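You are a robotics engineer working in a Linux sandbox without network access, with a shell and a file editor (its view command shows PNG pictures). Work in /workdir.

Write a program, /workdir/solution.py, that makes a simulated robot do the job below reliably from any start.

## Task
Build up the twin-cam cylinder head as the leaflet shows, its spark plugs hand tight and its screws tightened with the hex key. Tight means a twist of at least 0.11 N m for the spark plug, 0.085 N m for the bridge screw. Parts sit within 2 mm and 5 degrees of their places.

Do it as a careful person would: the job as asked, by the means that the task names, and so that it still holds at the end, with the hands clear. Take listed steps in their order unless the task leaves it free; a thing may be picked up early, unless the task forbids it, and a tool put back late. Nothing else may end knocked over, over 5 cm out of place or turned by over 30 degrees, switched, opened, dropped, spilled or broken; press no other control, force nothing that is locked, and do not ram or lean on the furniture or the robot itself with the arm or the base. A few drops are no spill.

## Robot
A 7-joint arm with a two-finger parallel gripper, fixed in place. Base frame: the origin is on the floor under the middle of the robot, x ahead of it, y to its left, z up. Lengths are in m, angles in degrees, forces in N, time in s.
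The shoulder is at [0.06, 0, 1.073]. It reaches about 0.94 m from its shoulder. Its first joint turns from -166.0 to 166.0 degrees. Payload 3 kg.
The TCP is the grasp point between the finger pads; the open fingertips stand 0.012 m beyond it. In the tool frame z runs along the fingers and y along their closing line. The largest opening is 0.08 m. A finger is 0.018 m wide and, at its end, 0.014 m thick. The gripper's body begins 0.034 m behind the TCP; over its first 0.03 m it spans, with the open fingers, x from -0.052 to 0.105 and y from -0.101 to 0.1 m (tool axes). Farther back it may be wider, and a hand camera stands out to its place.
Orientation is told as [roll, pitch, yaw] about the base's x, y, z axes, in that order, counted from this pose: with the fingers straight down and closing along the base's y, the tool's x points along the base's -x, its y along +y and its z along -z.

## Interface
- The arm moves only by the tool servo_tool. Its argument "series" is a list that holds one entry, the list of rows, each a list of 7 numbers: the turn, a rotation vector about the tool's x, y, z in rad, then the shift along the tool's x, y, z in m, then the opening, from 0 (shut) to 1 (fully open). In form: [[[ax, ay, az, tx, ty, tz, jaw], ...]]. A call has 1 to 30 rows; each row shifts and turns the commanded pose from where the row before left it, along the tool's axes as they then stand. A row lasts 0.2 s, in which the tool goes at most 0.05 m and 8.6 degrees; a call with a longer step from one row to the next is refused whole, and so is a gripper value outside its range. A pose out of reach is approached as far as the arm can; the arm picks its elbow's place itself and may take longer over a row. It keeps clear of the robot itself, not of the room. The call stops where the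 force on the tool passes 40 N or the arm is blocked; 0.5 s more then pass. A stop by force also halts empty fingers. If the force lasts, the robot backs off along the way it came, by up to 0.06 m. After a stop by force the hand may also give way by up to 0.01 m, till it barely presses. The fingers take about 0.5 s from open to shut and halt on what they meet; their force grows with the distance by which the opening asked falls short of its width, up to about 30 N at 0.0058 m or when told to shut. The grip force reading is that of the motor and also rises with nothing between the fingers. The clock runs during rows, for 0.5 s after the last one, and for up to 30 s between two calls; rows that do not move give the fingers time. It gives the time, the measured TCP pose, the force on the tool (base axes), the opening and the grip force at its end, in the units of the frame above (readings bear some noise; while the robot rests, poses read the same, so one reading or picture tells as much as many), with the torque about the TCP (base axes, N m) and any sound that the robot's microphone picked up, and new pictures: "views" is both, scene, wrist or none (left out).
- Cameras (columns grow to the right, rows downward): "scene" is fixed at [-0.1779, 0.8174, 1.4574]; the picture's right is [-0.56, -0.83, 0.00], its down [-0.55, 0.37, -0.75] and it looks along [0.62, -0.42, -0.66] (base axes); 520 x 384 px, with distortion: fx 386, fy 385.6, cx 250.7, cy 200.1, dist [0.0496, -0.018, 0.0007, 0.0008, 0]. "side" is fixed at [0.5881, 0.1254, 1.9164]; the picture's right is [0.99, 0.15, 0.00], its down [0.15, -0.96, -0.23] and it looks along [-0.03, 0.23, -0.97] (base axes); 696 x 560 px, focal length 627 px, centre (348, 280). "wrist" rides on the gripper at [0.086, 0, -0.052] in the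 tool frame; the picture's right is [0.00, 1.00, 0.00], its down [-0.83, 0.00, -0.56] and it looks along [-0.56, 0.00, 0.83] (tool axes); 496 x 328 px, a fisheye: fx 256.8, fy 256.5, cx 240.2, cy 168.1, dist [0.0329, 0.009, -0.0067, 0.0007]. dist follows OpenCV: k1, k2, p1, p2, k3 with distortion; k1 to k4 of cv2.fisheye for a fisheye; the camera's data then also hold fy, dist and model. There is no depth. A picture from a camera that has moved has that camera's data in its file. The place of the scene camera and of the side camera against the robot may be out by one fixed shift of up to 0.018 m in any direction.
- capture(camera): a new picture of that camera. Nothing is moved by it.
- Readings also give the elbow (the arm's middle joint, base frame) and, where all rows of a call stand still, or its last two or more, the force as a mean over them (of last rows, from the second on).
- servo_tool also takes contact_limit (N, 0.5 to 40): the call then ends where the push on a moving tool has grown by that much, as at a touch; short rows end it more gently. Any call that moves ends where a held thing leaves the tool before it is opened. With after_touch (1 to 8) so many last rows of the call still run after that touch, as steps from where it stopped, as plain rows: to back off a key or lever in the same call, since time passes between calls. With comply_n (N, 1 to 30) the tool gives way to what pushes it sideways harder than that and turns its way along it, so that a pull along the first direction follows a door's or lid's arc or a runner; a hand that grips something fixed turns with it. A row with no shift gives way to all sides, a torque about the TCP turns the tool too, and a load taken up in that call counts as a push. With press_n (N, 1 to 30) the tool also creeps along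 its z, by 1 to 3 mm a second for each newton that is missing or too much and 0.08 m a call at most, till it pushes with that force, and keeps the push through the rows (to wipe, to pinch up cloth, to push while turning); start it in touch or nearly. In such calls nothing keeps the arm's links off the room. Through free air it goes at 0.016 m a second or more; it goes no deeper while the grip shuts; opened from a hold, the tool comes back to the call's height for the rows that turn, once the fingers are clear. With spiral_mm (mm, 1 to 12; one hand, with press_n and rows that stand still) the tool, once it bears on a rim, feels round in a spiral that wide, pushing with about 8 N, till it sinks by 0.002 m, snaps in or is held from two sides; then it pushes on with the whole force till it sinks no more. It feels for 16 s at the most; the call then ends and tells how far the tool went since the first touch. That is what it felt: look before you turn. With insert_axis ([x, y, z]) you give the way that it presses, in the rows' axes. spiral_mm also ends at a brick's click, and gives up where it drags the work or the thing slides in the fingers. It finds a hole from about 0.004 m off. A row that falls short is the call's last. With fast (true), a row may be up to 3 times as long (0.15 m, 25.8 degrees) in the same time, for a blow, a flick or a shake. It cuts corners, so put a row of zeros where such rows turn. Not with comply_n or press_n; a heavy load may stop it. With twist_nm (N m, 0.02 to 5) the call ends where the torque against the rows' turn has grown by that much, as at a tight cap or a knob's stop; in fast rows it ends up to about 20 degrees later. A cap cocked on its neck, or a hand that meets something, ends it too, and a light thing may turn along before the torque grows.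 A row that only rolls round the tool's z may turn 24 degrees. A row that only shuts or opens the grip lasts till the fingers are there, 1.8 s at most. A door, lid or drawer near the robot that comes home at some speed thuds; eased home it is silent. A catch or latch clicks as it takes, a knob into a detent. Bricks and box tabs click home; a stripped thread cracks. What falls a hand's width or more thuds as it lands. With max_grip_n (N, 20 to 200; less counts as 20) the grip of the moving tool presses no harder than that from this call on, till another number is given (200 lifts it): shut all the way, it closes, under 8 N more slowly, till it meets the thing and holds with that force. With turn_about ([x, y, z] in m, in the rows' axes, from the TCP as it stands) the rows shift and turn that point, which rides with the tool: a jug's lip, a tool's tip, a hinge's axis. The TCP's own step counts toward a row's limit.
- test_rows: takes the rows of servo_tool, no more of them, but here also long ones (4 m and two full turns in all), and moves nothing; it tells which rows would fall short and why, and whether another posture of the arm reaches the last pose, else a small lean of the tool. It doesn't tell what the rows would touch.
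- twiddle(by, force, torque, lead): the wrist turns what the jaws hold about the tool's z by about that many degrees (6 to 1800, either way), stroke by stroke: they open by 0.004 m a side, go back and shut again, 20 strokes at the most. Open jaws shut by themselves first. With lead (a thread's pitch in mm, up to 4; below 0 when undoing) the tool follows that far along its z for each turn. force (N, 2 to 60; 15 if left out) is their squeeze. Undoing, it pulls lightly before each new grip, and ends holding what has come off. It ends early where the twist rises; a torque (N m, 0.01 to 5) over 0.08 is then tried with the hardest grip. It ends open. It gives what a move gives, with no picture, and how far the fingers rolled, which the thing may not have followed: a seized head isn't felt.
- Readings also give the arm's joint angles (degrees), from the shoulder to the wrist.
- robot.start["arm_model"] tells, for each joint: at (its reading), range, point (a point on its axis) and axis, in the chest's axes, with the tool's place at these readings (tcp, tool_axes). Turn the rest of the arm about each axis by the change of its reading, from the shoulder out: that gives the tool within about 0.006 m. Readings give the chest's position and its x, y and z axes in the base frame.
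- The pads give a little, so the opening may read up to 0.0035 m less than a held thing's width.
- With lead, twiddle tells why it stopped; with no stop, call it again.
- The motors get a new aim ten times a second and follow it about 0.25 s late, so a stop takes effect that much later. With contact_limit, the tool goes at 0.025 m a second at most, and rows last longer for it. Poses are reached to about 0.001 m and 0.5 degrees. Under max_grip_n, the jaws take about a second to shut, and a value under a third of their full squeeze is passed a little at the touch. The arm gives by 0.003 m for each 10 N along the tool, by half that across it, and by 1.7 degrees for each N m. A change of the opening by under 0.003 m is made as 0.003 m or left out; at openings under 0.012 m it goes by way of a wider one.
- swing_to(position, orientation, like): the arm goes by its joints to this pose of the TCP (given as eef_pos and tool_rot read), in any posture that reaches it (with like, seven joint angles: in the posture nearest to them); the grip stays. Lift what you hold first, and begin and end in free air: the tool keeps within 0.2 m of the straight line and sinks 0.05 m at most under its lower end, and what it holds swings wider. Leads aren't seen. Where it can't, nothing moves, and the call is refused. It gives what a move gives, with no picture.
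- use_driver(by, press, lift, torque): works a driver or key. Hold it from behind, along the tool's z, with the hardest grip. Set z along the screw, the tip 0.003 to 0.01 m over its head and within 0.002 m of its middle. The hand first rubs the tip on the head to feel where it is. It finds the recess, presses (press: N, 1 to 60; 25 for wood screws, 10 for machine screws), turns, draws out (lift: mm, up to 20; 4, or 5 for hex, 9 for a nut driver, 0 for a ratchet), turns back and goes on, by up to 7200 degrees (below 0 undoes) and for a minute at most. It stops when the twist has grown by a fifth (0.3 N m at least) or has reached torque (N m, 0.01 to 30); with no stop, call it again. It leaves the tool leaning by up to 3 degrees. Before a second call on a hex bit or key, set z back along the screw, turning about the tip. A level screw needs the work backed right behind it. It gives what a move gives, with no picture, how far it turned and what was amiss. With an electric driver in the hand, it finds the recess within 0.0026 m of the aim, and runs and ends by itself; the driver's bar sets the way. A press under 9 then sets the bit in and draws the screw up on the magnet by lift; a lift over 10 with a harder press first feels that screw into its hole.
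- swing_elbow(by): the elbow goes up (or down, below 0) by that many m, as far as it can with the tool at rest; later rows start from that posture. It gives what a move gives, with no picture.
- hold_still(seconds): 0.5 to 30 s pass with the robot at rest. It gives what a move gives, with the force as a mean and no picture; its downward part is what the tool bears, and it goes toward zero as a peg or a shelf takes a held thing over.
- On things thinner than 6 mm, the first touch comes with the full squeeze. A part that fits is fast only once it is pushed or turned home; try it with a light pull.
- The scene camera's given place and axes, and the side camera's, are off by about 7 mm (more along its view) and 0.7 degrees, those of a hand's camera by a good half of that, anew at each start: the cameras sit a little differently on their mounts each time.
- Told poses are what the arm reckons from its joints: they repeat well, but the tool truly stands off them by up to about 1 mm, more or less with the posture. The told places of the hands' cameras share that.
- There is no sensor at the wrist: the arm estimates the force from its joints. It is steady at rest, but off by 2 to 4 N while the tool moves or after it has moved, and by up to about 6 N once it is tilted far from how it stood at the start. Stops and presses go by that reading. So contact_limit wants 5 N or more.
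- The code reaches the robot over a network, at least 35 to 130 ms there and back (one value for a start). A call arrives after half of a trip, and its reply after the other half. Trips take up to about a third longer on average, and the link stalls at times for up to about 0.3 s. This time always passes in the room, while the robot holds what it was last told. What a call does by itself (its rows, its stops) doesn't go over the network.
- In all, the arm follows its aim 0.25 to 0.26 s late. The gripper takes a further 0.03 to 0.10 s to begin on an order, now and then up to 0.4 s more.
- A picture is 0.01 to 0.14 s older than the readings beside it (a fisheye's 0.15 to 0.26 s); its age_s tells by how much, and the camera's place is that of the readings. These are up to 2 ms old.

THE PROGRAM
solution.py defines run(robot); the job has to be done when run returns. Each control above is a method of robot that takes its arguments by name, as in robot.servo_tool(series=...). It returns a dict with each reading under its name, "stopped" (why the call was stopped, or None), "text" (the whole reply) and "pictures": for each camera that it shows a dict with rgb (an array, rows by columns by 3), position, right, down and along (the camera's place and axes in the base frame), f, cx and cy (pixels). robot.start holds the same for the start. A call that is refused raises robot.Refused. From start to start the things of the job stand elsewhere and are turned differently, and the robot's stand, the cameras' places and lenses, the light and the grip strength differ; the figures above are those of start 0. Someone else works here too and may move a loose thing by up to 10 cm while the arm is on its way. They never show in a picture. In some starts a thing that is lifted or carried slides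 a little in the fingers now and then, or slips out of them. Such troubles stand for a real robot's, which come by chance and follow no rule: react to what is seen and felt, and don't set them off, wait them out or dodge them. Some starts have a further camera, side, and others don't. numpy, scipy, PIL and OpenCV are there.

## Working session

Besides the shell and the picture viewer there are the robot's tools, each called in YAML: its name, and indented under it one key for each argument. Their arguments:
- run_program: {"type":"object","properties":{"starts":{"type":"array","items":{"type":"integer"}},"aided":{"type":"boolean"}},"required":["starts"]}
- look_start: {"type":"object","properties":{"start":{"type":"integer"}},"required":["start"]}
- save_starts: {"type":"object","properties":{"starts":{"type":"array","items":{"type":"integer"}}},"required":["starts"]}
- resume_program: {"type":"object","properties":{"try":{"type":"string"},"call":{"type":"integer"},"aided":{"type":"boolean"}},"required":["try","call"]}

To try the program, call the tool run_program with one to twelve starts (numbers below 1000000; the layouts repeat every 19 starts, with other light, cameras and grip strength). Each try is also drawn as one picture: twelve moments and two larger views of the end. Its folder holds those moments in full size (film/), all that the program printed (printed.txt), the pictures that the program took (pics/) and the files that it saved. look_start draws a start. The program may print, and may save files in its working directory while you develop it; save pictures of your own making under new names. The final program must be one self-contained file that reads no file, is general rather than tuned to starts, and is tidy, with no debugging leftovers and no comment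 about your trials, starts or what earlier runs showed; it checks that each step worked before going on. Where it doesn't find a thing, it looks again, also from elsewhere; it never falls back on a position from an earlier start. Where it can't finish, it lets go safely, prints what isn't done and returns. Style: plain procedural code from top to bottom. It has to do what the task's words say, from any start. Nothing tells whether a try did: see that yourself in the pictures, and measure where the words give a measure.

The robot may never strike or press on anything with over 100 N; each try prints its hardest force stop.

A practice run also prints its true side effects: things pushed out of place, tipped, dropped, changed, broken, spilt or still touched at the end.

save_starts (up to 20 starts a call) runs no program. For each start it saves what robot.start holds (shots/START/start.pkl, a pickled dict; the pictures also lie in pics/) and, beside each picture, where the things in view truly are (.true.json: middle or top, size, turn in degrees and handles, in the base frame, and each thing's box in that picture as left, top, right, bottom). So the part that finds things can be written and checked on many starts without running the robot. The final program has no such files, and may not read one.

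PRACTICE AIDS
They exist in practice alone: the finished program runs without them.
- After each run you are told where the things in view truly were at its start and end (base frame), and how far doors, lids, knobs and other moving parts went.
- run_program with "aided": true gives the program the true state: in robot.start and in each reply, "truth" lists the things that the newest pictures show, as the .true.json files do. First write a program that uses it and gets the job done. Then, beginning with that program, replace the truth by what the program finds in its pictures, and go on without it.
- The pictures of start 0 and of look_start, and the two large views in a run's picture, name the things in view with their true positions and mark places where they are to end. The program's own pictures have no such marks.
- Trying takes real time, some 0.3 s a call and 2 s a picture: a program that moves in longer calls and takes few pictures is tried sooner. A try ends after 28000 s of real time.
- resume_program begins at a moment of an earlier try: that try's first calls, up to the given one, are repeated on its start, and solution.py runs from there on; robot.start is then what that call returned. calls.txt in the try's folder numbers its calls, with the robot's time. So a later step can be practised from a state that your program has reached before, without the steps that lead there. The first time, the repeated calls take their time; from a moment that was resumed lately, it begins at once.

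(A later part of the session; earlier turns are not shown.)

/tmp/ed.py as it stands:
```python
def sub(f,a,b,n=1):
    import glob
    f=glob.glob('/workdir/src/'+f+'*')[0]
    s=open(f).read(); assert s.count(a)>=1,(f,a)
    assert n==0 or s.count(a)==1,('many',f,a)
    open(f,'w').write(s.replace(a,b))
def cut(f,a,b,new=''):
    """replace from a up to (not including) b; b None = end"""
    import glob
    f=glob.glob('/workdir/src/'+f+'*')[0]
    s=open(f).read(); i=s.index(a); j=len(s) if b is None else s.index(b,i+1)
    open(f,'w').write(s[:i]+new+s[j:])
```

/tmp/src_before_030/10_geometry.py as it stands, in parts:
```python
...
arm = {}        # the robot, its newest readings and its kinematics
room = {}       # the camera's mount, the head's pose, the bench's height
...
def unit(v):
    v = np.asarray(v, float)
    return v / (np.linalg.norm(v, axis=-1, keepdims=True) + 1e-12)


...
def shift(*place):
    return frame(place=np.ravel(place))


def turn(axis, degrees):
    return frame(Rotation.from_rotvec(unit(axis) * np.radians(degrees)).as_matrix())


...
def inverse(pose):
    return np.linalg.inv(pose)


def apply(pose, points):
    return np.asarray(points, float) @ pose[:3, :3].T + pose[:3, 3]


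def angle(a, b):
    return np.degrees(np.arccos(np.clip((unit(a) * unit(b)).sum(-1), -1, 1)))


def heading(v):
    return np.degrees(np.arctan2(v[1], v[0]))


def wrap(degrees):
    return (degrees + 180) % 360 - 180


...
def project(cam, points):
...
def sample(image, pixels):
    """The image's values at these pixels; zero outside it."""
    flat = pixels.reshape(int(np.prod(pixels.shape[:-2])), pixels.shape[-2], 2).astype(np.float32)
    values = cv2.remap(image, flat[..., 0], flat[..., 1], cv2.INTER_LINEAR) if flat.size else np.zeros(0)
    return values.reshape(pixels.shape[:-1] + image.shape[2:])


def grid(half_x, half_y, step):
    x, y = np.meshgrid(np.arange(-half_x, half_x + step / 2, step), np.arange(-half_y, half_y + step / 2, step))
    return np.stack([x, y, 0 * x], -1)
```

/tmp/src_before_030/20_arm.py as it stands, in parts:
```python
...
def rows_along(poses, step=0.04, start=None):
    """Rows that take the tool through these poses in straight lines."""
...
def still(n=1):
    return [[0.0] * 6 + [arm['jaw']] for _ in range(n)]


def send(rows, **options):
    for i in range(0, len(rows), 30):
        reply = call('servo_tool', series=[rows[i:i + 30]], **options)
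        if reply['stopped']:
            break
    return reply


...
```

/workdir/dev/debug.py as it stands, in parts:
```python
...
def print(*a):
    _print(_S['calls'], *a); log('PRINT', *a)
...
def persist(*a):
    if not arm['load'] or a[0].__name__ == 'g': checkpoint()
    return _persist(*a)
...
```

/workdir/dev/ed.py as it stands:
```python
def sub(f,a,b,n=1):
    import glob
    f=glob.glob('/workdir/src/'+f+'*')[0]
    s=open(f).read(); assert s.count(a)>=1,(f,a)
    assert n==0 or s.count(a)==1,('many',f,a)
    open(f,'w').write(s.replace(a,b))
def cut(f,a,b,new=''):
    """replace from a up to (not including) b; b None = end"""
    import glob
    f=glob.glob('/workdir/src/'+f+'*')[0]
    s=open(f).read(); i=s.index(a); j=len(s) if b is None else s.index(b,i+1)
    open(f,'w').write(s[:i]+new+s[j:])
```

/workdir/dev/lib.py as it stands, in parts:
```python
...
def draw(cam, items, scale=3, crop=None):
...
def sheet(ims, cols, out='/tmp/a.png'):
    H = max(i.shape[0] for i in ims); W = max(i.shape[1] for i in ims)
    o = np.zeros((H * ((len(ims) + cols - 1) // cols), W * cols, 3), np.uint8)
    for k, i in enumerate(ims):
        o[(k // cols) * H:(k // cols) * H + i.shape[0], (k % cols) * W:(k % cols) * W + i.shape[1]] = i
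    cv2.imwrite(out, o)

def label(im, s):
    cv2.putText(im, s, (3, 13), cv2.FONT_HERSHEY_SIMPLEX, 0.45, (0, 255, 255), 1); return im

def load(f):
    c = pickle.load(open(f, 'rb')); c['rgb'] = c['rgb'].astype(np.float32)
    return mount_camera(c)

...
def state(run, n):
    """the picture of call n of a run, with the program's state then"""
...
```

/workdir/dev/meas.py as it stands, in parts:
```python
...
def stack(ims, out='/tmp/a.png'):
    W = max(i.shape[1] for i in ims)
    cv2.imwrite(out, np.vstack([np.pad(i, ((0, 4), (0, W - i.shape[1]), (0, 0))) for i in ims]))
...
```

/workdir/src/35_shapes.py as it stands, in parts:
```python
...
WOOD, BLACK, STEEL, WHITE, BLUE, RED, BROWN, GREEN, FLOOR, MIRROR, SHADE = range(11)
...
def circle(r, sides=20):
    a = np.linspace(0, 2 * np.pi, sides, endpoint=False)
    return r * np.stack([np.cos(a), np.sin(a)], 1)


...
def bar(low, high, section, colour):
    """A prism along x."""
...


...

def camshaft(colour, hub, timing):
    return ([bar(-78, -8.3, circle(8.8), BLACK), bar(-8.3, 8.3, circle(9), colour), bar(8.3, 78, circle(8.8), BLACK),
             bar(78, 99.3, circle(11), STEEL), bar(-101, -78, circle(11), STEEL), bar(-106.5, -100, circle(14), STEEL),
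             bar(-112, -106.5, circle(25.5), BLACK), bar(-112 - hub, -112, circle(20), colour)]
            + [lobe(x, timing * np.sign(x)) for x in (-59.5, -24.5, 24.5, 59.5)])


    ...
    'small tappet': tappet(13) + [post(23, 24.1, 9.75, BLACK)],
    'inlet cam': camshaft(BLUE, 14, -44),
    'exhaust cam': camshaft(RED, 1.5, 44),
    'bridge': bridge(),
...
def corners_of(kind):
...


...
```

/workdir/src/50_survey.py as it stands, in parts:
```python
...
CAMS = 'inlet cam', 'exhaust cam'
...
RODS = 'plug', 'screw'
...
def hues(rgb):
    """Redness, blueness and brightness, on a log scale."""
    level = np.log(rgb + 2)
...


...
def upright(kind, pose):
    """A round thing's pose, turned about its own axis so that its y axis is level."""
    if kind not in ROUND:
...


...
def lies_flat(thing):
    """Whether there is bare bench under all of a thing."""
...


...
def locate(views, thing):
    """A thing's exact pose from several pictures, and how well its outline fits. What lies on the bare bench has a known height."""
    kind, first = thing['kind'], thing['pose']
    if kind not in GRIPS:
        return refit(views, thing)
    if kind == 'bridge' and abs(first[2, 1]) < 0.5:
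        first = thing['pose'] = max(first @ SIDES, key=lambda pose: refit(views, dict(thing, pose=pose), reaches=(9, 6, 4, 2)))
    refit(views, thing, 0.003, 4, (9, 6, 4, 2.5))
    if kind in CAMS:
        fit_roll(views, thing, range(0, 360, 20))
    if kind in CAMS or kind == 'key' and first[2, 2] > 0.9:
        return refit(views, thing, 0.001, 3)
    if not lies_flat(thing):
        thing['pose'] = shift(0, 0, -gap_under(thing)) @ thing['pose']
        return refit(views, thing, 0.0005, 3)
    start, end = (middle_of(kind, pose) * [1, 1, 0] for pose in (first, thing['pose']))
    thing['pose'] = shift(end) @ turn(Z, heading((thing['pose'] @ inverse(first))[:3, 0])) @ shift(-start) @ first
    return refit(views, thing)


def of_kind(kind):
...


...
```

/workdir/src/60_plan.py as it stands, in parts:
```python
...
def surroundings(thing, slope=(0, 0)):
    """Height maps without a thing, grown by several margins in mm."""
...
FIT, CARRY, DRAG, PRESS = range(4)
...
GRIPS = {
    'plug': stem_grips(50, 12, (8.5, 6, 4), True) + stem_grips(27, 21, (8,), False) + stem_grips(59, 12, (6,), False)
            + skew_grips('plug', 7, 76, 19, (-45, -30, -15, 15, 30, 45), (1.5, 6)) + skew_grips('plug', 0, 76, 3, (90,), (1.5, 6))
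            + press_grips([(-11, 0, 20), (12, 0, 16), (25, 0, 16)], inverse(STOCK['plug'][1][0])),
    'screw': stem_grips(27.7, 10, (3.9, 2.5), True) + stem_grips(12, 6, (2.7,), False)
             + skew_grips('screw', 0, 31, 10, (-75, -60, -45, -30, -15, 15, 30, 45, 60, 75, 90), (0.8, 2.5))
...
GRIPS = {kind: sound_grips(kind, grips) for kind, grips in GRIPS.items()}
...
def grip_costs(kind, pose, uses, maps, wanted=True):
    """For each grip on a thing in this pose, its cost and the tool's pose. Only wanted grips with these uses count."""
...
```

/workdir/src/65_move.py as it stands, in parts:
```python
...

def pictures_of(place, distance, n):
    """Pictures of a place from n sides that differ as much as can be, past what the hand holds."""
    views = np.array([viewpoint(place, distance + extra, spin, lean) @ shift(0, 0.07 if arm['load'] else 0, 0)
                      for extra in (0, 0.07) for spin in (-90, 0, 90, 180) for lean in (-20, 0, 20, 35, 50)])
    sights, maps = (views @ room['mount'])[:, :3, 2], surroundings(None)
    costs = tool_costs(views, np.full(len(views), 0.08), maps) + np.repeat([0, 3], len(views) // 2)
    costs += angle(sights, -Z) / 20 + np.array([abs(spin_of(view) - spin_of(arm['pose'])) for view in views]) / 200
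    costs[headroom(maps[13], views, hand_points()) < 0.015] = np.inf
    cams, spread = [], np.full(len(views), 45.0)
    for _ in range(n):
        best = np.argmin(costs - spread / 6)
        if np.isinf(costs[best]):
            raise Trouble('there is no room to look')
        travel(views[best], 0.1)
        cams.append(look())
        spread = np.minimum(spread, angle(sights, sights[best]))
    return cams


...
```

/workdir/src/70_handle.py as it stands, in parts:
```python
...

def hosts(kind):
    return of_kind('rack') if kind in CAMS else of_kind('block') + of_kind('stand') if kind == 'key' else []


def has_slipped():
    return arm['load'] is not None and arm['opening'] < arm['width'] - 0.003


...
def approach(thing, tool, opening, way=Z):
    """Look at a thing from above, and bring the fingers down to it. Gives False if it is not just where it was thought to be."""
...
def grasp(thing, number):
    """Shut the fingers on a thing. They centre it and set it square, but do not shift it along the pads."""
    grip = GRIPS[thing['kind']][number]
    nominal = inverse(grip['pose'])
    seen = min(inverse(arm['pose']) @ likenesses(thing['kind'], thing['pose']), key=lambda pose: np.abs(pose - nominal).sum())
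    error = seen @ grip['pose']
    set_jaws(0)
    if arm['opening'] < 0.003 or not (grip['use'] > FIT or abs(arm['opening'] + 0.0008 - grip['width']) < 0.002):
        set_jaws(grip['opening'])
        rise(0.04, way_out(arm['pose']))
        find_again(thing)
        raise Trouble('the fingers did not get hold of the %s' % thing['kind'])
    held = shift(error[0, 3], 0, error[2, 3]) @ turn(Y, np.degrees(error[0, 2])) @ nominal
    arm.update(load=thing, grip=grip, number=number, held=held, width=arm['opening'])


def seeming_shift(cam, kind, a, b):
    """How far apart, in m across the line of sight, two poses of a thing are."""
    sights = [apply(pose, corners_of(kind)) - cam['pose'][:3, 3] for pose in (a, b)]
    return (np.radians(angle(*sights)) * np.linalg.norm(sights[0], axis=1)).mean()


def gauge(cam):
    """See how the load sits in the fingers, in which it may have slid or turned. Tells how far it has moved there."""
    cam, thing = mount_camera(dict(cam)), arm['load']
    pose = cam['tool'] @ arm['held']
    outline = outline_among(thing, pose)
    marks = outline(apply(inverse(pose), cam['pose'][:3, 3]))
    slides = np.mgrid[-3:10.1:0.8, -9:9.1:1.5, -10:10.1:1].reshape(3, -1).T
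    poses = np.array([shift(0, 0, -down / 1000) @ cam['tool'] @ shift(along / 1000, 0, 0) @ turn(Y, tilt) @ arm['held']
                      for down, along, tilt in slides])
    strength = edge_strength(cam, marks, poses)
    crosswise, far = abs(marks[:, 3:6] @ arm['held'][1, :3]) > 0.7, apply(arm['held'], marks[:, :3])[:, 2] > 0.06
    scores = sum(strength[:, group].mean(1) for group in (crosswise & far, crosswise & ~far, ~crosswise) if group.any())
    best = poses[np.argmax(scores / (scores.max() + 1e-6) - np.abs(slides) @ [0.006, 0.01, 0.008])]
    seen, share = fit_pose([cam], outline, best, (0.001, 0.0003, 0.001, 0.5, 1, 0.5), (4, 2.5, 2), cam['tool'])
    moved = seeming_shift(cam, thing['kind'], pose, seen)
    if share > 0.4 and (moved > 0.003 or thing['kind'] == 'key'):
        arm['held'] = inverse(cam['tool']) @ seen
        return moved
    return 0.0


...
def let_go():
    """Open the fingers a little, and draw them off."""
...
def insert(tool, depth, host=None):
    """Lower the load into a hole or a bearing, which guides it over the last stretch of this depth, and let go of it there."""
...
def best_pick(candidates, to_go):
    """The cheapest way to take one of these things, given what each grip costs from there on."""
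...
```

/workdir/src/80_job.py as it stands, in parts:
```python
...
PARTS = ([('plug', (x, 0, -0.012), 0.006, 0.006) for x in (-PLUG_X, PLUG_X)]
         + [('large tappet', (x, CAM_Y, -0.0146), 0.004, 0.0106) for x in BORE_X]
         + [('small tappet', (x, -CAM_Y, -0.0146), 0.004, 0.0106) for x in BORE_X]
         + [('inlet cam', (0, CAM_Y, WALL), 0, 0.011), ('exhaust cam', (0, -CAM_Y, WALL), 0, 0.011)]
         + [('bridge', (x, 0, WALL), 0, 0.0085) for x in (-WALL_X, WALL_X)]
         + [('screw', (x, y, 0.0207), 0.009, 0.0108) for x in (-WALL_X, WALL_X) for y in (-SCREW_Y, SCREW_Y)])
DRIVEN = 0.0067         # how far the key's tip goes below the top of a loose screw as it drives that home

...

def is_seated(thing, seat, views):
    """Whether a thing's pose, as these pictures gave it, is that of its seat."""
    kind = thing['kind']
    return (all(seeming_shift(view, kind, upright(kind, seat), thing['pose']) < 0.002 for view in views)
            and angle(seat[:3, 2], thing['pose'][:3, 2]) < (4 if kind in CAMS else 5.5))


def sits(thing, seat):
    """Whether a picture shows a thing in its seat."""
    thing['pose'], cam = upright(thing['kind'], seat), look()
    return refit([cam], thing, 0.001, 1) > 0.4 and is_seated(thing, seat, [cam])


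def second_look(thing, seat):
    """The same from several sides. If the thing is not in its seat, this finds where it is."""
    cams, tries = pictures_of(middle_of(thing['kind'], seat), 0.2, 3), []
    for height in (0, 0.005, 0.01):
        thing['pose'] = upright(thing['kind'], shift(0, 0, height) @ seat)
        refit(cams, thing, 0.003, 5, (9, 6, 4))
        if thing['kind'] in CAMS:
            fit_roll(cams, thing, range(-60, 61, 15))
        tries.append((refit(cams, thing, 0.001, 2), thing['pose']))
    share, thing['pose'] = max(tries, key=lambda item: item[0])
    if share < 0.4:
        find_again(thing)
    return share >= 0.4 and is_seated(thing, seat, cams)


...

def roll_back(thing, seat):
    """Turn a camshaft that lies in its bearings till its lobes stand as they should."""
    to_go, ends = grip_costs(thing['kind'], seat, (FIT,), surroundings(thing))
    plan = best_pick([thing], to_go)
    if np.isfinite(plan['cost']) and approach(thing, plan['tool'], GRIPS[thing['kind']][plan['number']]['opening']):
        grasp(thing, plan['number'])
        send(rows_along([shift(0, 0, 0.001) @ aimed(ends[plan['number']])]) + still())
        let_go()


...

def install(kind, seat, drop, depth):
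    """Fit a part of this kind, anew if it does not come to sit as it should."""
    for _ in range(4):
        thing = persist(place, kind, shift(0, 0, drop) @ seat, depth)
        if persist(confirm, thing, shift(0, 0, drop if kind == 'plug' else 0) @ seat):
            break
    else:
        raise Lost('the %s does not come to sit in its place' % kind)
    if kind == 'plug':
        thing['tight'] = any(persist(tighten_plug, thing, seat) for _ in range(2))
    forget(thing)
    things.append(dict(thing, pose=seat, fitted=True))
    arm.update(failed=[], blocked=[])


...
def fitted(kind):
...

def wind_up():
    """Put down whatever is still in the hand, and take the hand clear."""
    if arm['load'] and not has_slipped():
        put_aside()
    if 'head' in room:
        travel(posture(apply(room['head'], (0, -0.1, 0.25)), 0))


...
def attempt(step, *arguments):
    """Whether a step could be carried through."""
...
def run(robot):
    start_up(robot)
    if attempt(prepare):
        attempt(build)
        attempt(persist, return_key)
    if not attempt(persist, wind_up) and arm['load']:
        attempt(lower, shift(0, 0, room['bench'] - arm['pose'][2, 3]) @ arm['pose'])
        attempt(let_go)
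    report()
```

View /tmp/a.png

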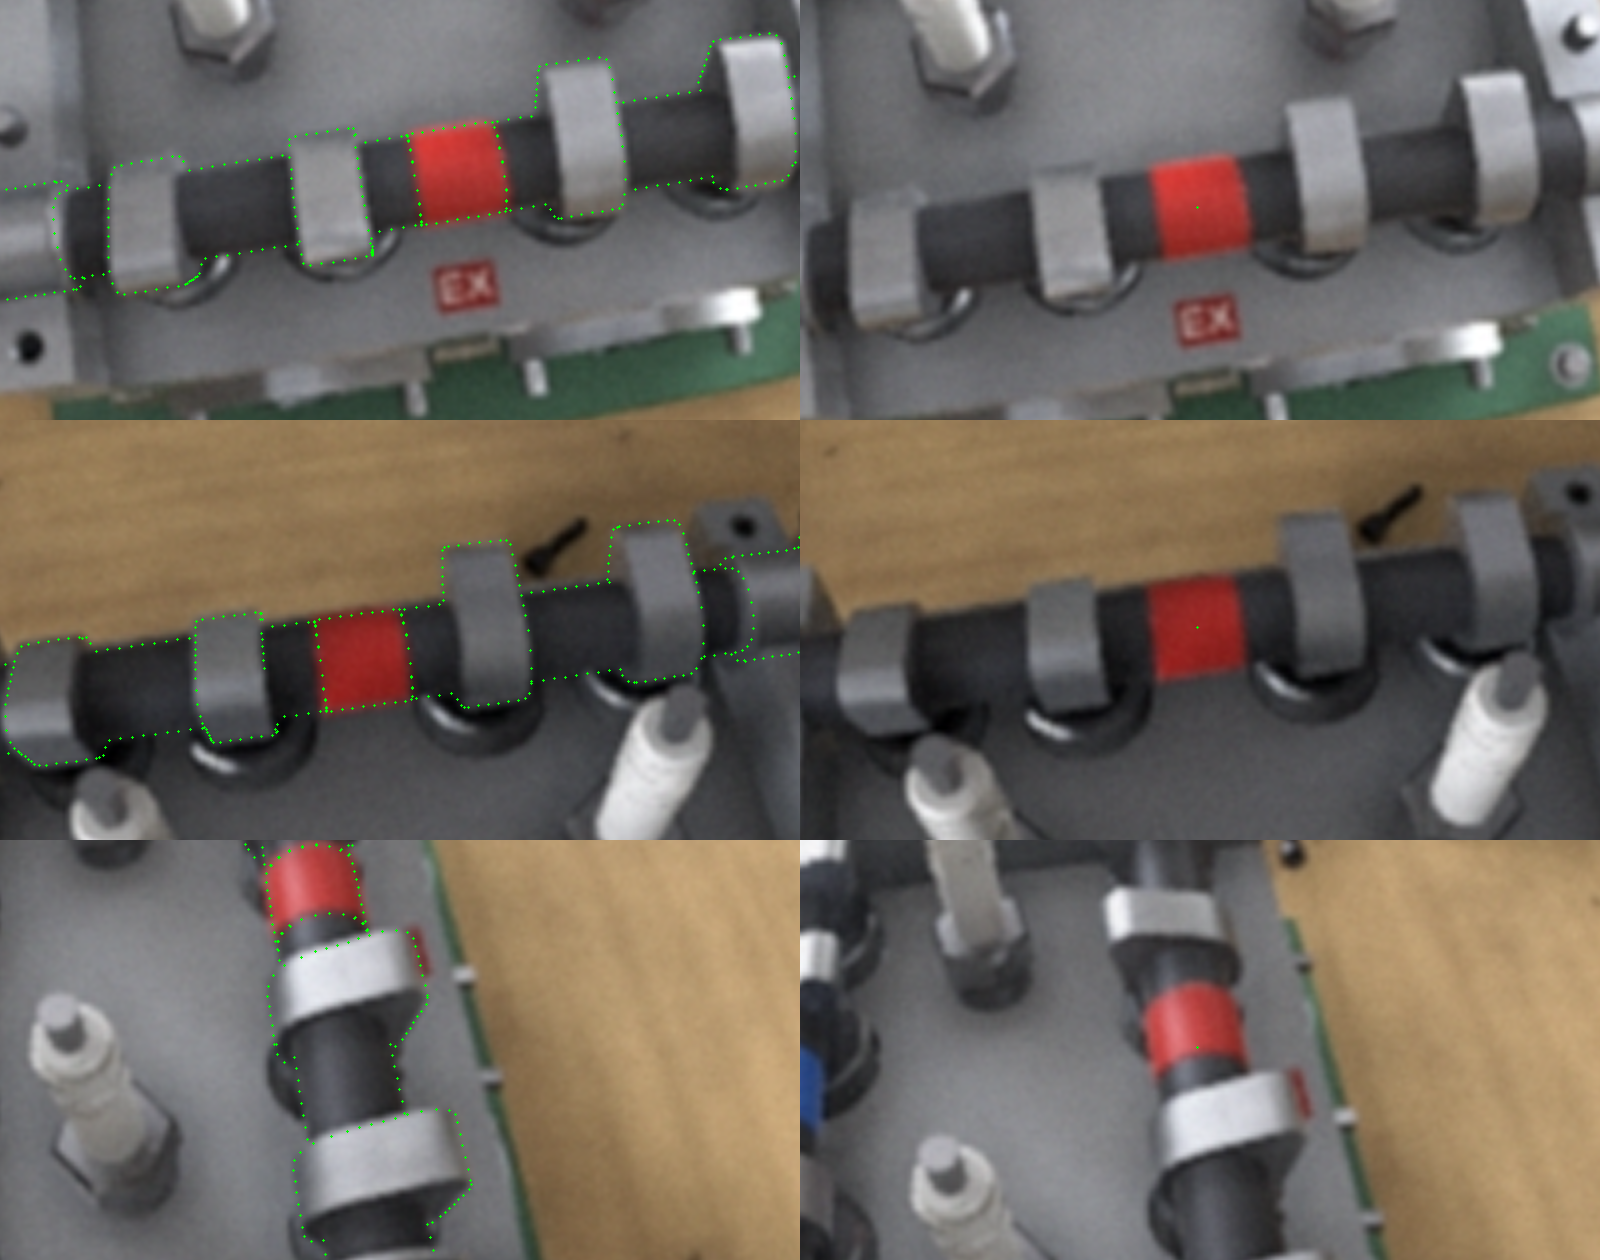

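```bash
cd /workdir/dev; cat > t75.py <<'E'
from lib import *
import os
# views that show the sprocket faces large
out=[]
for d in sorted(glob.glob('/workdir/runs/030_*')):
    for f in sorted(glob.glob(d+'/c[0-9]*.pkl')):
        cam,(a,r,t),truth=pickle.load(open(f,'rb'))
        for th in t:
            if th['kind'] in CAMS and not (a['load'] and a['load']['kind']==th['kind']):
                c=apply(th['pose'],(-0.112,0,0)); v=cam['pose'][:3,3]-c
                if angle(-v,cam['pose'][:3,2])<35:
                    out.append((np.linalg.norm(v)/max(0.01,-unit(v)@th['pose'][:3,0])**2,os.path.basename(d)+'/',int(f[-8:-4]),th['kind'],th['fitted']))
out.sort(); print(out[:12]); ims=[]
for _,run,n,kind,_ in out[:8]:
    cam=state(run,n); P=of_kind(kind)[0]['pose']
    g=grid(0.035,0.035,0.0002); pts=np.stack([0*g[...,0]-0.112,-g[...,0],-g[...,1]],-1)
    im=sample(cam['rgb'],project(cam,apply(P,pts)))
    ims.append(label(np.ascontiguousarray(np.clip(im*1.8,0,255).astype(np.uint8)[:,:,::-1]),run+str(n)))
sheet(ims,4)
E
python3 t75.py
```

```text
[(np.float64(0.13268580654494674), '030_start62/', 704, 'exhaust cam', True), (np.float64(0.1587302431362721), '030_start60/', 98, 'inlet cam', False), (np.float64(0.16554515492578806), '030_start62/', 686, 'exhaust cam', True), (np.float64(0.19878511829550619), '030_start62/', 712, 'exhaust cam', True), (np.float64(0.25735964131862377), '030_start62/', 670, 'exhaust cam', True), (np.float64(0.2580357202557264), '030_start62/', 684, 'exhaust cam', True), (np.float64(0.26301158361067917), '030_start49/', 611, 'exhaust cam', True), (np.float64(0.2680201266329865), '030_start49/', 567, 'exhaust cam', True), (np.float64(0.2989549867337739), '030_start62/', 706, 'exhaust cam', True), (np.float64(0.2995226302692466), '030_start62/',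 686, 'inlet cam', True), (np.float64(0.3308396482897337), '030_start62/', 697, 'exhaust cam', True), (np.float64(0.36976187929915083), '030_start62/', 684, 'inlet cam', True)]
```

View /tmp/a.png

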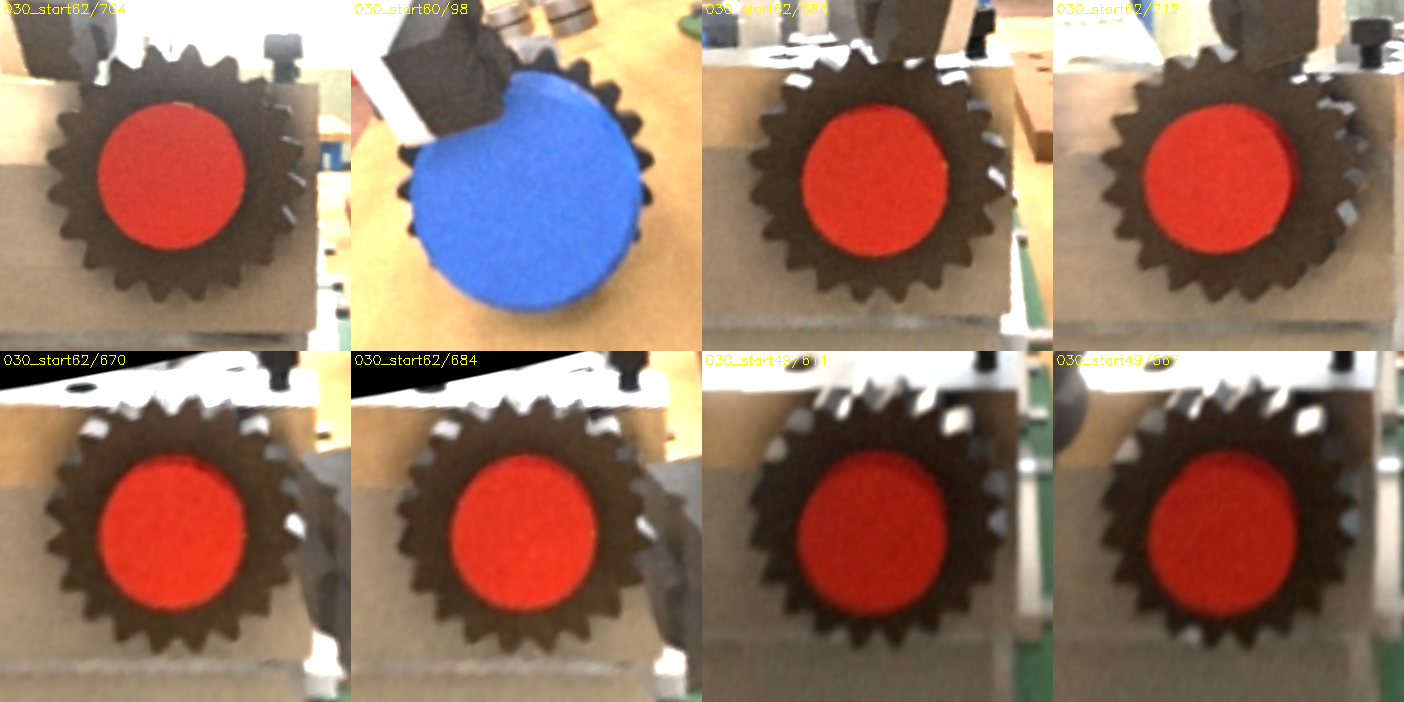

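```bash
cd /workdir/dev; cat > t76.py <<'E'
from lib import *
import os
out=[]
for d in sorted(glob.glob('/workdir/runs/030_*')+glob.glob('/workdir/runs/028_*')):
    k=0
    for f in sorted(glob.glob(d+'/c[0-9]*.pkl')):
        cam,(a,r,t),truth=pickle.load(open(f,'rb'))
        for th in t:
            if th['kind'] in CAMS and th['fitted']:
                c=apply(th['pose'],(-0.112,0,0)); v=cam['pose'][:3,3]-c
                tr=[x['tilt'] for x in truth if x['name']==th['kind']+'shaft']
                face=-unit(v)@th['pose'][:3,0]
                if angle(-v,cam['pose'][:3,2])<38 and face>0.45 and np.linalg.norm(v)<0.3 and tr:
                    out.append((os.path.basename(d)+'/',int(f[-8:-4]),th['kind'],tr[0],round(np.linalg.norm(v),2),round(face,2)))
pickle.dump(out,open('/tmp/teeth.pkl','wb')); print(len(out))
acc={}
for run,n,kind,tr,dist,face in out:
    if tr==0 and dist<0.24 and face>0.55:
        cam=state(run,n); P=of_kind(kind)[0]['pose']
        g=grid(0.035,0.035,0.0001); pts=np.stack([0*g[...,0]-0.112,-g[...,0],-g[...,1]],-1)
        px=project(cam,apply(P,pts)); im=sample(cam['rgb'],px); w=sample(cam['clear'],px)[...,None]
        a=acc.setdefault(kind,[0,0,0]); a[0]=a[0]+im*w; a[1]=a[1]+w; a[2]+=1
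ims=[]
for kind,a in acc.items():
    im=np.ascontiguousarray(np.clip(a[0]/(a[1]+1e-3)*1.8,0,255).astype(np.uint8)[:,:,::-1])
    for r in (150,200,225,255): cv2.circle(im,(350,350),r,(0,255,0),1)
    ims.append(label(im,kind+str(a[2])))
sheet(ims,2)
E
python3 t76.py
```

```text
48
```

View /tmp/a.png

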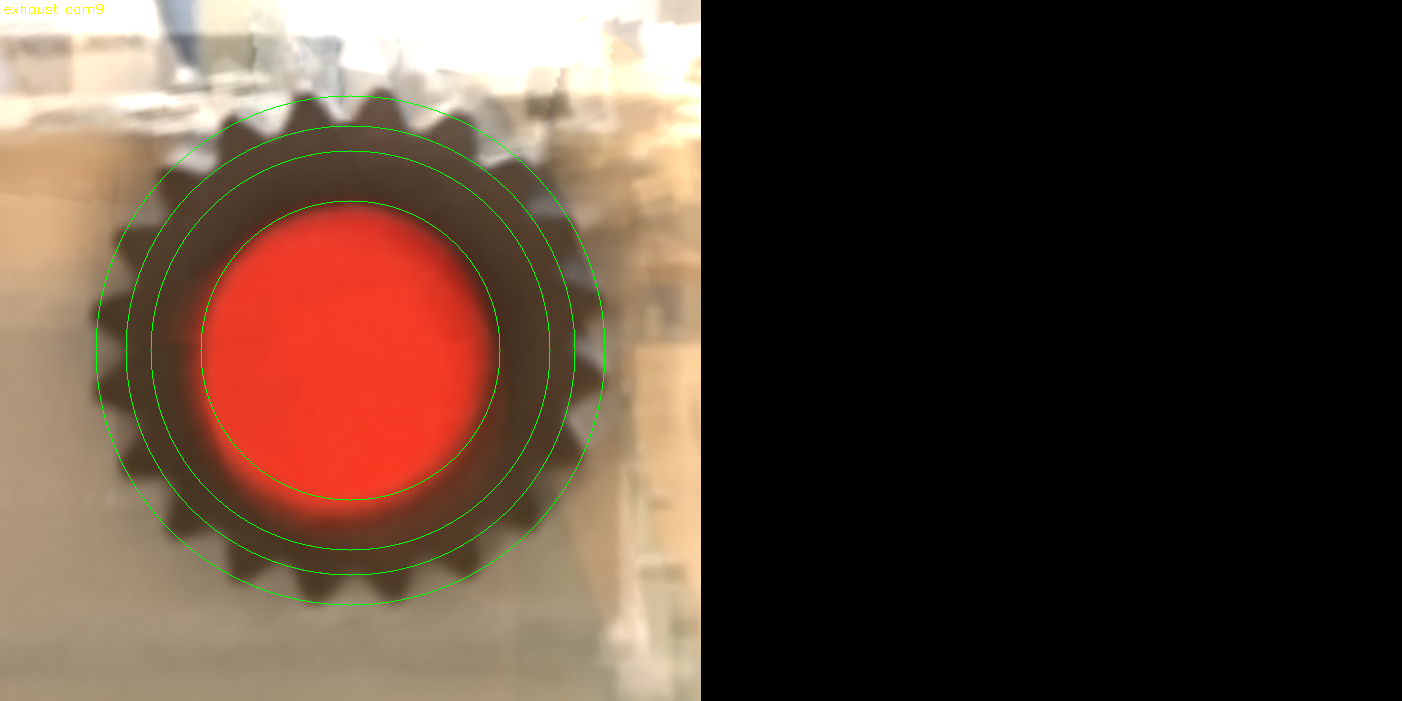

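```bash
cd /workdir/dev; cat > t77.py <<'E'
from lib import *
def sprocket_roll(cam, pose):
    rim = circle(0.0243, 120) + grid(0.0015, 0.0015, 0.0003).reshape(-1, 1, 3)[..., :2]
    pixels = project(cam, apply(pose, np.insert(rim, 0, -0.112, axis=2)))
    light = hues(sample(cam['rgb'], pixels))[2]
    ripple = np.clip(light - gaussian_filter1d(light, 3, mode='wrap'), -0.15, 0.15) * sample(cam['clear'], pixels)
    wave = max(ripple @ np.exp(2j * np.pi * np.arange(120) / 6), key=abs)
    return np.degrees(np.angle(wave)) / 20, abs(wave)/120
for run,n,kind,tr,dist,face in pickle.load(open('/tmp/teeth.pkl','rb')):
    cam=state(run,n); P=of_kind(kind)[0]['pose']
    r,s=sprocket_roll(cam,P)
    print(run,n,kind[:2],dist,face,'true',tr,'me %.1f str %.3f'%(r,s))
E
python3 t77.py
```

```text
028_start19/ 640 in 0.29 0.47 true 0 me 0.4 str 0.037
028_start19/ 640 ex 0.28 0.48 true 1 me -2.1 str 0.045
028_start26/ 463 ex 0.08 0.69 true 1 me -0.4 str 0.050
028_start26/ 471 ex 0.08 0.68 true 1 me -0.5 str 0.052
028_start27/ 596 in 0.24 0.86 true 1 me -3.9 str 0.020
028_start27/ 596 ex 0.22 0.91 true 2 me 1.2 str 0.016
028_start27/ 599 in 0.19 0.68 true 1 me 1.4 str 0.022
028_start27/ 599 ex 0.25 0.52 true 2 me -3.9 str 0.028
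028_start27/ 601 in 0.16 0.49 true 1 me 0.0 str 0.044
028_start27/ 601 ex 0.17 0.46 true 2 me -0.6 str 0.024
028_start32/ 556 in 0.29 0.47 true 0 me -0.0 str 0.038
028_start32/ 556 ex 0.28 0.48 true 4 me 2.8 str 0.062
028_start35/ 569 ex 0.15 0.58 true 2 me 0.3 str 0.082
028_start35/ 587 ex 0.13 0.53 true 2 me 0.3 str 0.073
028_start35/ 627 ex 0.14 0.6 true 2 me 0.1 str 0.072
028_start35/ 630 ex 0.24 0.85 true 2 me -0.3 str 0.039
028_start35/ 642 ex 0.15 0.5 true 2 me 0.4 str 0.079
028_start35/ 658 ex 0.14 0.63 true 2 me 0.3 str 0.074
028_start35/ 661 ex 0.25 0.85 true 2 me -0.0 str 0.043
028_start35/ 673 ex 0.14 0.61 true 2 me -0.1 str 0.076
030_start49/ 567 ex 0.15 0.74 true 2 me 0.4 str 0.081
030_start49/ 611 in 0.18 0.61 true 1 me 2.7 str 0.023
030_start49/ 611 ex 0.15 0.75 true 2 me 0.5 str 0.080
030_start49/ 655 in 0.21 0.47 true 1 me -3.3 str 0.035
030_start49/ 655 ex 0.2 0.48 true 15 me 1.9 str 0.069
030_start49/ 666 in 0.2 0.46 true 1 me 1.2 str 0.040
030_start49/ 666 ex 0.2 0.46 true 15 me -0.7 str 0.040
030_start62/ 667 in 0.15 0.62 true 1 me 0.0 str 0.035
030_start62/ 667 ex 0.2 0.46 true 0 me -3.2 str 0.039
030_start62/ 670 in 0.22 0.77 true 1 me -1.8 str 0.025
030_start62/ 670 ex 0.19 0.87 true 0 me -0.7 str 0.063
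030_start62/ 681 in 0.15 0.62 true 1 me -0.4 str 0.033
030_start62/ 681 ex 0.2 0.46 true 0 me -3.2 str 0.040
030_start62/ 684 in 0.22 0.77 true 1 me -3.6 str 0.019
030_start62/ 684 ex 0.2 0.87 true 0 me -1.9 str 0.057
030_start62/ 686 in 0.17 0.76 true 1 me -2.0 str 0.040
030_start62/ 686 ex 0.14 0.92 true 0 me -0.9 str 0.078
030_start62/ 697 ex 0.12 0.6 true 0 me -1.6 str 0.074
030_start62/ 700 ex 0.23 0.61 true 0 me -3.9 str 0.013
030_start62/ 704 ex 0.13 0.97 true 0 me -1.0 str 0.074
030_start62/ 706 in 0.23 0.63 true 1 me 1.0 str 0.011
030_start62/ 706 ex 0.18 0.78 true 0 me -1.2 str 0.085
030_start62/ 712 in 0.2 0.61 true 1 me 4.1 str 0.041
030_start62/ 712 ex 0.14 0.84 true 0 me -1.1 str 0.068
030_start62/ 723 ex 0.11 0.5 true 0 me -1.0 str 0.066
030_start62/ 742 ex 0.21 0.66 true 0 me -1.3 str 0.029
030_start65/ 644 in 0.29 0.48 true 0 me 1.1 str 0.032
030_start65/ 644 ex 0.28 0.49 true 2 me -1.6 str 0.019
```

```bash
cd /workdir/dev; cp -r ../src /tmp/src_030; cat > e1.py <<'E'
from ed import *
sub('70',"""arm['opening'] < arm['width'] - 0.003""","""arm['opening'] < max(arm['width'] - 0.003, EMPTY)""")
sub('70',"""if arm['opening'] < 0.003 or""","""if arm['opening'] < EMPTY or""")
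sub('70',"""

def hosts(kind):""","""EMPTY = 0.001       # fingers that shut further than this hold nothing


def hosts(kind):""")
sub('70','''def seeming_shift(cam, kind, a, b):
    """How far apart, in m across the line of sight, two poses of a thing are."""
    sights = [apply(pose, corners_of(kind)) - cam['pose'][:3, 3] for pose in (a, b)]''','''def seeming_shift(cam, points, a, b):
    """How far apart, in m across the line of sight, these points of a thing are in two poses."""
    sights = [apply(pose, points) - cam['pose'][:3, 3] for pose in (a, b)]''')
sub('70',"seeming_shift(cam, thing['kind'], pose, seen)","seeming_shift(cam, corners_of(thing['kind']), pose, seen)")
sub('35',"def camshaft(colour, hub, timing):","def camshaft(colour, hub, hub_r, timing):")
sub('35',"bar(-112 - hub, -112, circle(20), colour)","bar(-112 - hub, -112, circle(hub_r), colour)")
sub('35',"camshaft(BLUE, 14, -44)","camshaft(BLUE, 14, 20, -44)")
sub('35',"camshaft(RED, 1.5, 44)","camshaft(RED, 1.5, 15, 44)")
sub('50',"""    if not lies_flat(thing):
        thing['pose'] =""","""    if not lies_flat(thing):
        if kind == 'screw' and first[2, 2] < -0.9:      # dark upright edges look too much like a screw on its head
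            return 0.0
        thing['pose'] =""")
sub('65','''def pictures_of(place, distance, n):
    """Pictures of a place from n sides that differ as much as can be, past what the hand holds."""''','''def pictures_of(place, distance, n, facing=-Z):
    """Pictures of a place from n sides that differ as much as can be, looking about this way and past what the hand holds."""''')
sub('65',"angle(sights, -Z) / 20","angle(sights, facing) / (20 if n > 1 else 5)")
cut('80','def is_seated','def sits','''def is_seated(thing, seat, views):
    """Whether a thing's pose, as these pictures gave it, is that of its seat. Of a screw only the head shows, and a camshaft may be rolled."""
    kind, points = thing['kind'], corners_of(thing['kind'])
    if kind == 'screw' or kind in CAMS:
        points = [0.028 * Z] if kind == 'screw' else [-0.1 * X, 0.1 * X]
    elif angle(seat[:3, 2], thing['pose'][:3, 2]) > 5.5:
        return False
    return all(seeming_shift(view, points, upright(kind, seat), thing['pose']) < 0.002 for view in views)


''')
sub('80',"    if share < 0.4:\n        find_again","    if share < 0.4 and not thing['fitted']:\n        find_again")
cut('80','def roll_back','def install','''def gauge_roll(thing, seat):
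    """How far a camshaft in its bearings is rolled. Its lobes have told that roughly, and the twenty teeth of its sprocket tell it finely."""
    roll = heading((inverse(seat) @ thing['pose'])[1:3, 1])
    cam = pictures_of(apply(seat, -0.112 * X), 0.14, 1, seat[:3, :3] @ (1, 0, -0.6))[0]
    rims = circle(0.0243, 120) + grid(0.0015, 0.0015, 0.0003).reshape(-1, 1, 3)[..., :2]
    pixels = project(cam, apply(seat, np.insert(rims, 0, -0.112, axis=2)))
    light = hues(sample(cam['rgb'], pixels))[2]
    ripple = np.clip(light - gaussian_filter1d(light, 3, mode='wrap'), -0.15, 0.15) * sample(cam['clear'], pixels)
    wave = max(ripple @ np.exp(2j * np.pi * np.arange(120) / 6), key=abs)
    if abs(wave) > 3:
        roll += wrap(np.angle(wave, deg=True) + 20 * (TEETH[thing['kind']] - roll)) / 20
    thing['pose'] = seat @ turn(X, roll)
    return roll


def roll_back(thing, seat):
    """Turn a camshaft that lies in its bearings till its lobes stand as they should."""
    to_go, ends = grip_costs(thing['kind'], seat, (FIT,), surroundings(thing))
    plan, pose = best_pick([thing], to_go), thing['pose']
    if np.isfinite(plan['cost']) and approach(thing, plan['tool'], GRIPS[thing['kind']][plan['number']]['opening']):
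        grasp(thing, plan['number'])
        send(rows_along([shift(0, 0, 0.001) @ seat @ inverse(pose) @ arm['pose']]) + still())
        let_go()


def confirm(thing, seat):
    """Whether a part that has just been put in sits as it should."""
    if thing['kind'] not in CAMS:
        return (sits if thing['kind'] in RODS else press_home)(thing, seat) or second_look(thing, seat)
    for _ in range(4):
        if not second_look(thing, seat):
            return False
        if abs(gauge_roll(thing, seat)) < 3:
            break
        roll_back(thing, seat)
    return True


''')
sub('80',"DRIVEN = 0.0067","TEETH = {'inlet cam': -1.3, 'exhaust cam': 1.3}       # a camshaft's roll at which a gap of its sprocket is on top\nDRIVEN = 0.0067")
E
python3 e1.py; grep -n "def wrap" -A3 ../src/10*; grep -n "def heading" -A3 ../src/10*;  grep -n "seeming_shift" ../src/*; cat fake.py
```

```text
71:def wrap(degrees):
72-    return (degrees + 180) % 360 - 180
73-
74-
67:def heading(v):
68-    return np.degrees(np.arctan2(v[1], v[0]))
69-
70-
../src/70_handle.py:82:def seeming_shift(cam, points, a, b):
../src/70_handle.py:102:    moved = seeming_shift(cam, corners_of(thing['kind']), pose, seen)
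../src/80_job.py:48:    return all(seeming_shift(view, points, upright(kind, seat), thing['pose']) < 0.002 for view in views)
# offline dry run of the job's logic with perfect perception
from t50 import *
import t50, lib, os, traceback
G=lib.__dict__
def hs(p):
    h=inverse(room['head'])@p; return '(%d,%d,%d|%.1f %.1f %.1f)'%(*(h[:3,3]*1000),*h[:3,2])
OUT=[]
def say(*a): OUT.append(' '.join(map(str,a)))
def fsend(rows,**o):
    P=arm['pose']; tr=[]
    for r in rows:
        P=P@frame(place=r[3:6])@nudge([0,0,0,*r[:3]]); tr.append(P)
    j,ok=solve_joints([P],[arm['joints']])
    if not ok[0]:
        j,ok=solve_joints([P])
        if not ok[0]:
            miss=np.linalg.norm(chain(j)[0][0,:3,3]-P[:3,3])
            if miss>0.006: say('UNREACH%.0f'%(miss*1000),hs(P),[f.name for f in traceback.extract_stack()[-5:-1]])
    arm.update(pose=P,joints=j[0],opening=max(arm['jaw']*0.08,arm['width'] if arm['load'] else 0))
    return dict(stopped=None)
def fcall(name,**k):
    if name in('twiddle','use_driver'):
        if name=='use_driver': arm['pose']=shift(0,0,-0.0117)@arm['pose']
        return dict(stopped='twist')
    if name=='swing_elbow': arm['joints']=solve_joints([arm['pose']])[0][0]
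    say(name); return dict(stopped=None)
def fgrasp(thing,n):
    g=GRIPS[thing['kind']][n]; arm.update(load=thing,grip=g,number=n,held=inverse(g['pose']),width=g['width'],opening=g['width'],jaw=0)
    say(thing['kind'][:3]+('' if g['use']==FIT else '~'))
def flower(goal,limit=6):
    fsend(rows_along([goal])); return 0.003-0.003*(limit==6)+arm['pose'][2,3]-goal[2,3] if limit!=6 else 0.0
def ffind(thing):
    k=thing['kind']
    if k in TAPPETS+RODS:
        m=middle_of(k,thing['pose']); a=thing['pose'][:3,2]
        if k in TAPPETS: thing['pose']=shift(*m[:2],room['bench'])@frame(room['head'][:3,:3])
        if k in RODS and m[2]<room['bench']+0.014 and lies_flat(thing): thing['pose']=shift(*m[:2],room['bench'])@turn(Z,heading(a))@STOCK[k][1][0]
def wrapf(name,f):
    o=G[name]
    def g(*a):
        f(*a); return o(*a)
    G[name]=g
G.update(send=fsend,call=fcall,look=lambda *a:None,refit=lambda *a,**k:1.0,gauge=lambda c:0.0,grasp=fgrasp,lower=flower,find_again=ffind,locate=lambda *a:1.0,
         sits=lambda t,s:True,fit_roll=lambda *a:0,is_seated=lambda *a:True,print=lambda *a:say('PRINT',*a))
wrapf('drag',lambda p:say('DRAG%d'%p['grip']['use'],p['thing']['kind'],hf(middle_of(p['thing']['kind'],p['thing']['pose']))[:2],(room['head'][:3,:3].T@p['step'][:3,3]*1000).round()[:2],round(p['cost'])))
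wrapf('rake',lambda k,_:say('RAKE',k,[hf(middle_of(k,t['pose']))[:2] for t in loose(k)]))
wrapf('stow',lambda t:say('stow'))
wrapf('set_down',lambda t:say('down',hf(t[:3,3])[:2]))
wrapf('pick_up',lambda p:say('ASLANT') if abs(p['way'][:2]).max()>0.1 else 0)
_bs=G['best_stroke']
def bs(k,g,h):
    p=_bs(k,g,h)
    if arm['load'] and arm['load']['kind']=='key': say('s%.2f'%p['gain'])
    return p
G['best_stroke']=bs
_pd=G['plan_drag']
def pd(*a):
    t0=time.time(); p=_pd(*a); say('(%.0fs)'%(time.time()-t0)); return p
G['plan_drag']=pd
SRC={0:'027_start0',1:'026_start20',2:'027_start2',3:'027_start22',4:'027_start23',5:'027_start24',6:'027_start25',7:'027_start26',8:'027_start27',9:'027_start28',10:'026_start29',11:'027_start30',12:'027_start31',14:'027_start14'}
def first_cp(run): return min(n for n in (int(x.split('_')[-1][:-4]) for x in glob.glob('/workdir/runs/'+run+'/cp_*.pkl')) if n>30)
for d in sorted(glob.glob('/workdir/runs/0[23]*')):
    if int(d.split('/')[-1][:3])>=28 and len(glob.glob(d+'/cp_*.pkl'))>5 and os.path.exists(d+'/cp_0.pkl'): SRC[int(d.split('start')[-1])%19]=d.split('/')[-1]
if __name__=='__main__':
  for l in sys.argv[1:]:
    run=l if '_' in l else SRC.get(int(l))
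    if run: cp(run,first_cp(run))
    else:
        cp(SRC[0],first_cp(SRC[0])); m=room['mount']; r,t=pickle.load(open(f'/workdir/dev/det/{l}.pkl','rb')); room.update(r); things[:]=t
        for x in things: x.pop('mapped',None)
        if not of_kind('key'): print(l,'no key'); continue
        room['key yaw']=heading(of_kind('key')[0]['pose'][:3,0]); room['spread']=apply(inverse(room['head']),[middle_of(x['kind'],x['pose']) for x in things])[:,:2]
        arm['pose']=posture(room['head'][:3,3]+0.2*Z,0)
    if run=='027_start25': t=near('screw',(72,-85)); t['pose']=shift(room['head'][:3,:3]@[0.001,-0.001,0.0038])@t['pose']
    t0=time.time(); OUT.clear(); arm['width']=0
    try: G['build'](); G['return_key'](); G['wind_up'](); G['report']()
    except (Lost,Trouble) as e: say('LOST',e)
    except Exception: say(traceback.format_exc())
    print(l,round(time.time()-t0),'s:',' '.join(OUT),flush=True)
```

```bash
cd /workdir/dev; cat > e2.py <<'E'
from ed import *
sub('80',"""    to_go, ends = grip_costs(thing['kind'], seat, (FIT,), surroundings(thing))
    plan, pose = best_pick([thing], to_go), thing['pose']""","""    plan, pose = best_pick([thing], grip_costs(thing['kind'], seat, (FIT,), surroundings(thing))[0]), thing['pose']""")
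sub('80',"""            return False
        if abs(gauge_roll(thing, seat)) < 3:
            break
        roll_back(thing, seat)
    return True
""","""            break
        if abs(gauge_roll(thing, seat)) < 3:
            return True
        roll_back(thing, seat)
    return False
""")
sub('80',"""def wind_up():""",'''def check_camshafts():
    """The later work may have rolled a camshaft in its bearings."""
    for kind, spot, _, _ in PARTS:
        if kind in CAMS and not all(persist(confirm, thing, room['head'] @ shift(spot)) for thing in fitted(kind)):
            print('Not done: the %s is not known to lie as it should' % kind)


def wind_up():''')
sub('80',"""        attempt(persist, return_key)
""","""        attempt(persist, return_key)
        attempt(check_camshafts)
""")
E
python3 e2.py; cat > t78.py <<'E'
from lib import *
ims=[]
for run,ns in (('026_start14/',(300,302,304)),('027_start31/',(374,376,379)),('030_start49/',(4,6,12))):
    for n in ns:
        cam=state(run,n); ims.append(label(draw(cam,[],1.1),run+str(n)))
sheet(ims,3)
E
ls ../runs/026_start14/c030*.pkl ../runs/027_start31/c037*.pkl; python3 t78.py
```

```text
../runs/026_start14/c0300.pkl
../runs/026_start14/c0302.pkl
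../runs/026_start14/c0304.pkl
../runs/026_start14/c0306.pkl
../runs/027_start31/c0374.pkl
../runs/027_start31/c0376.pkl
../runs/027_start31/c0379.pkl
```

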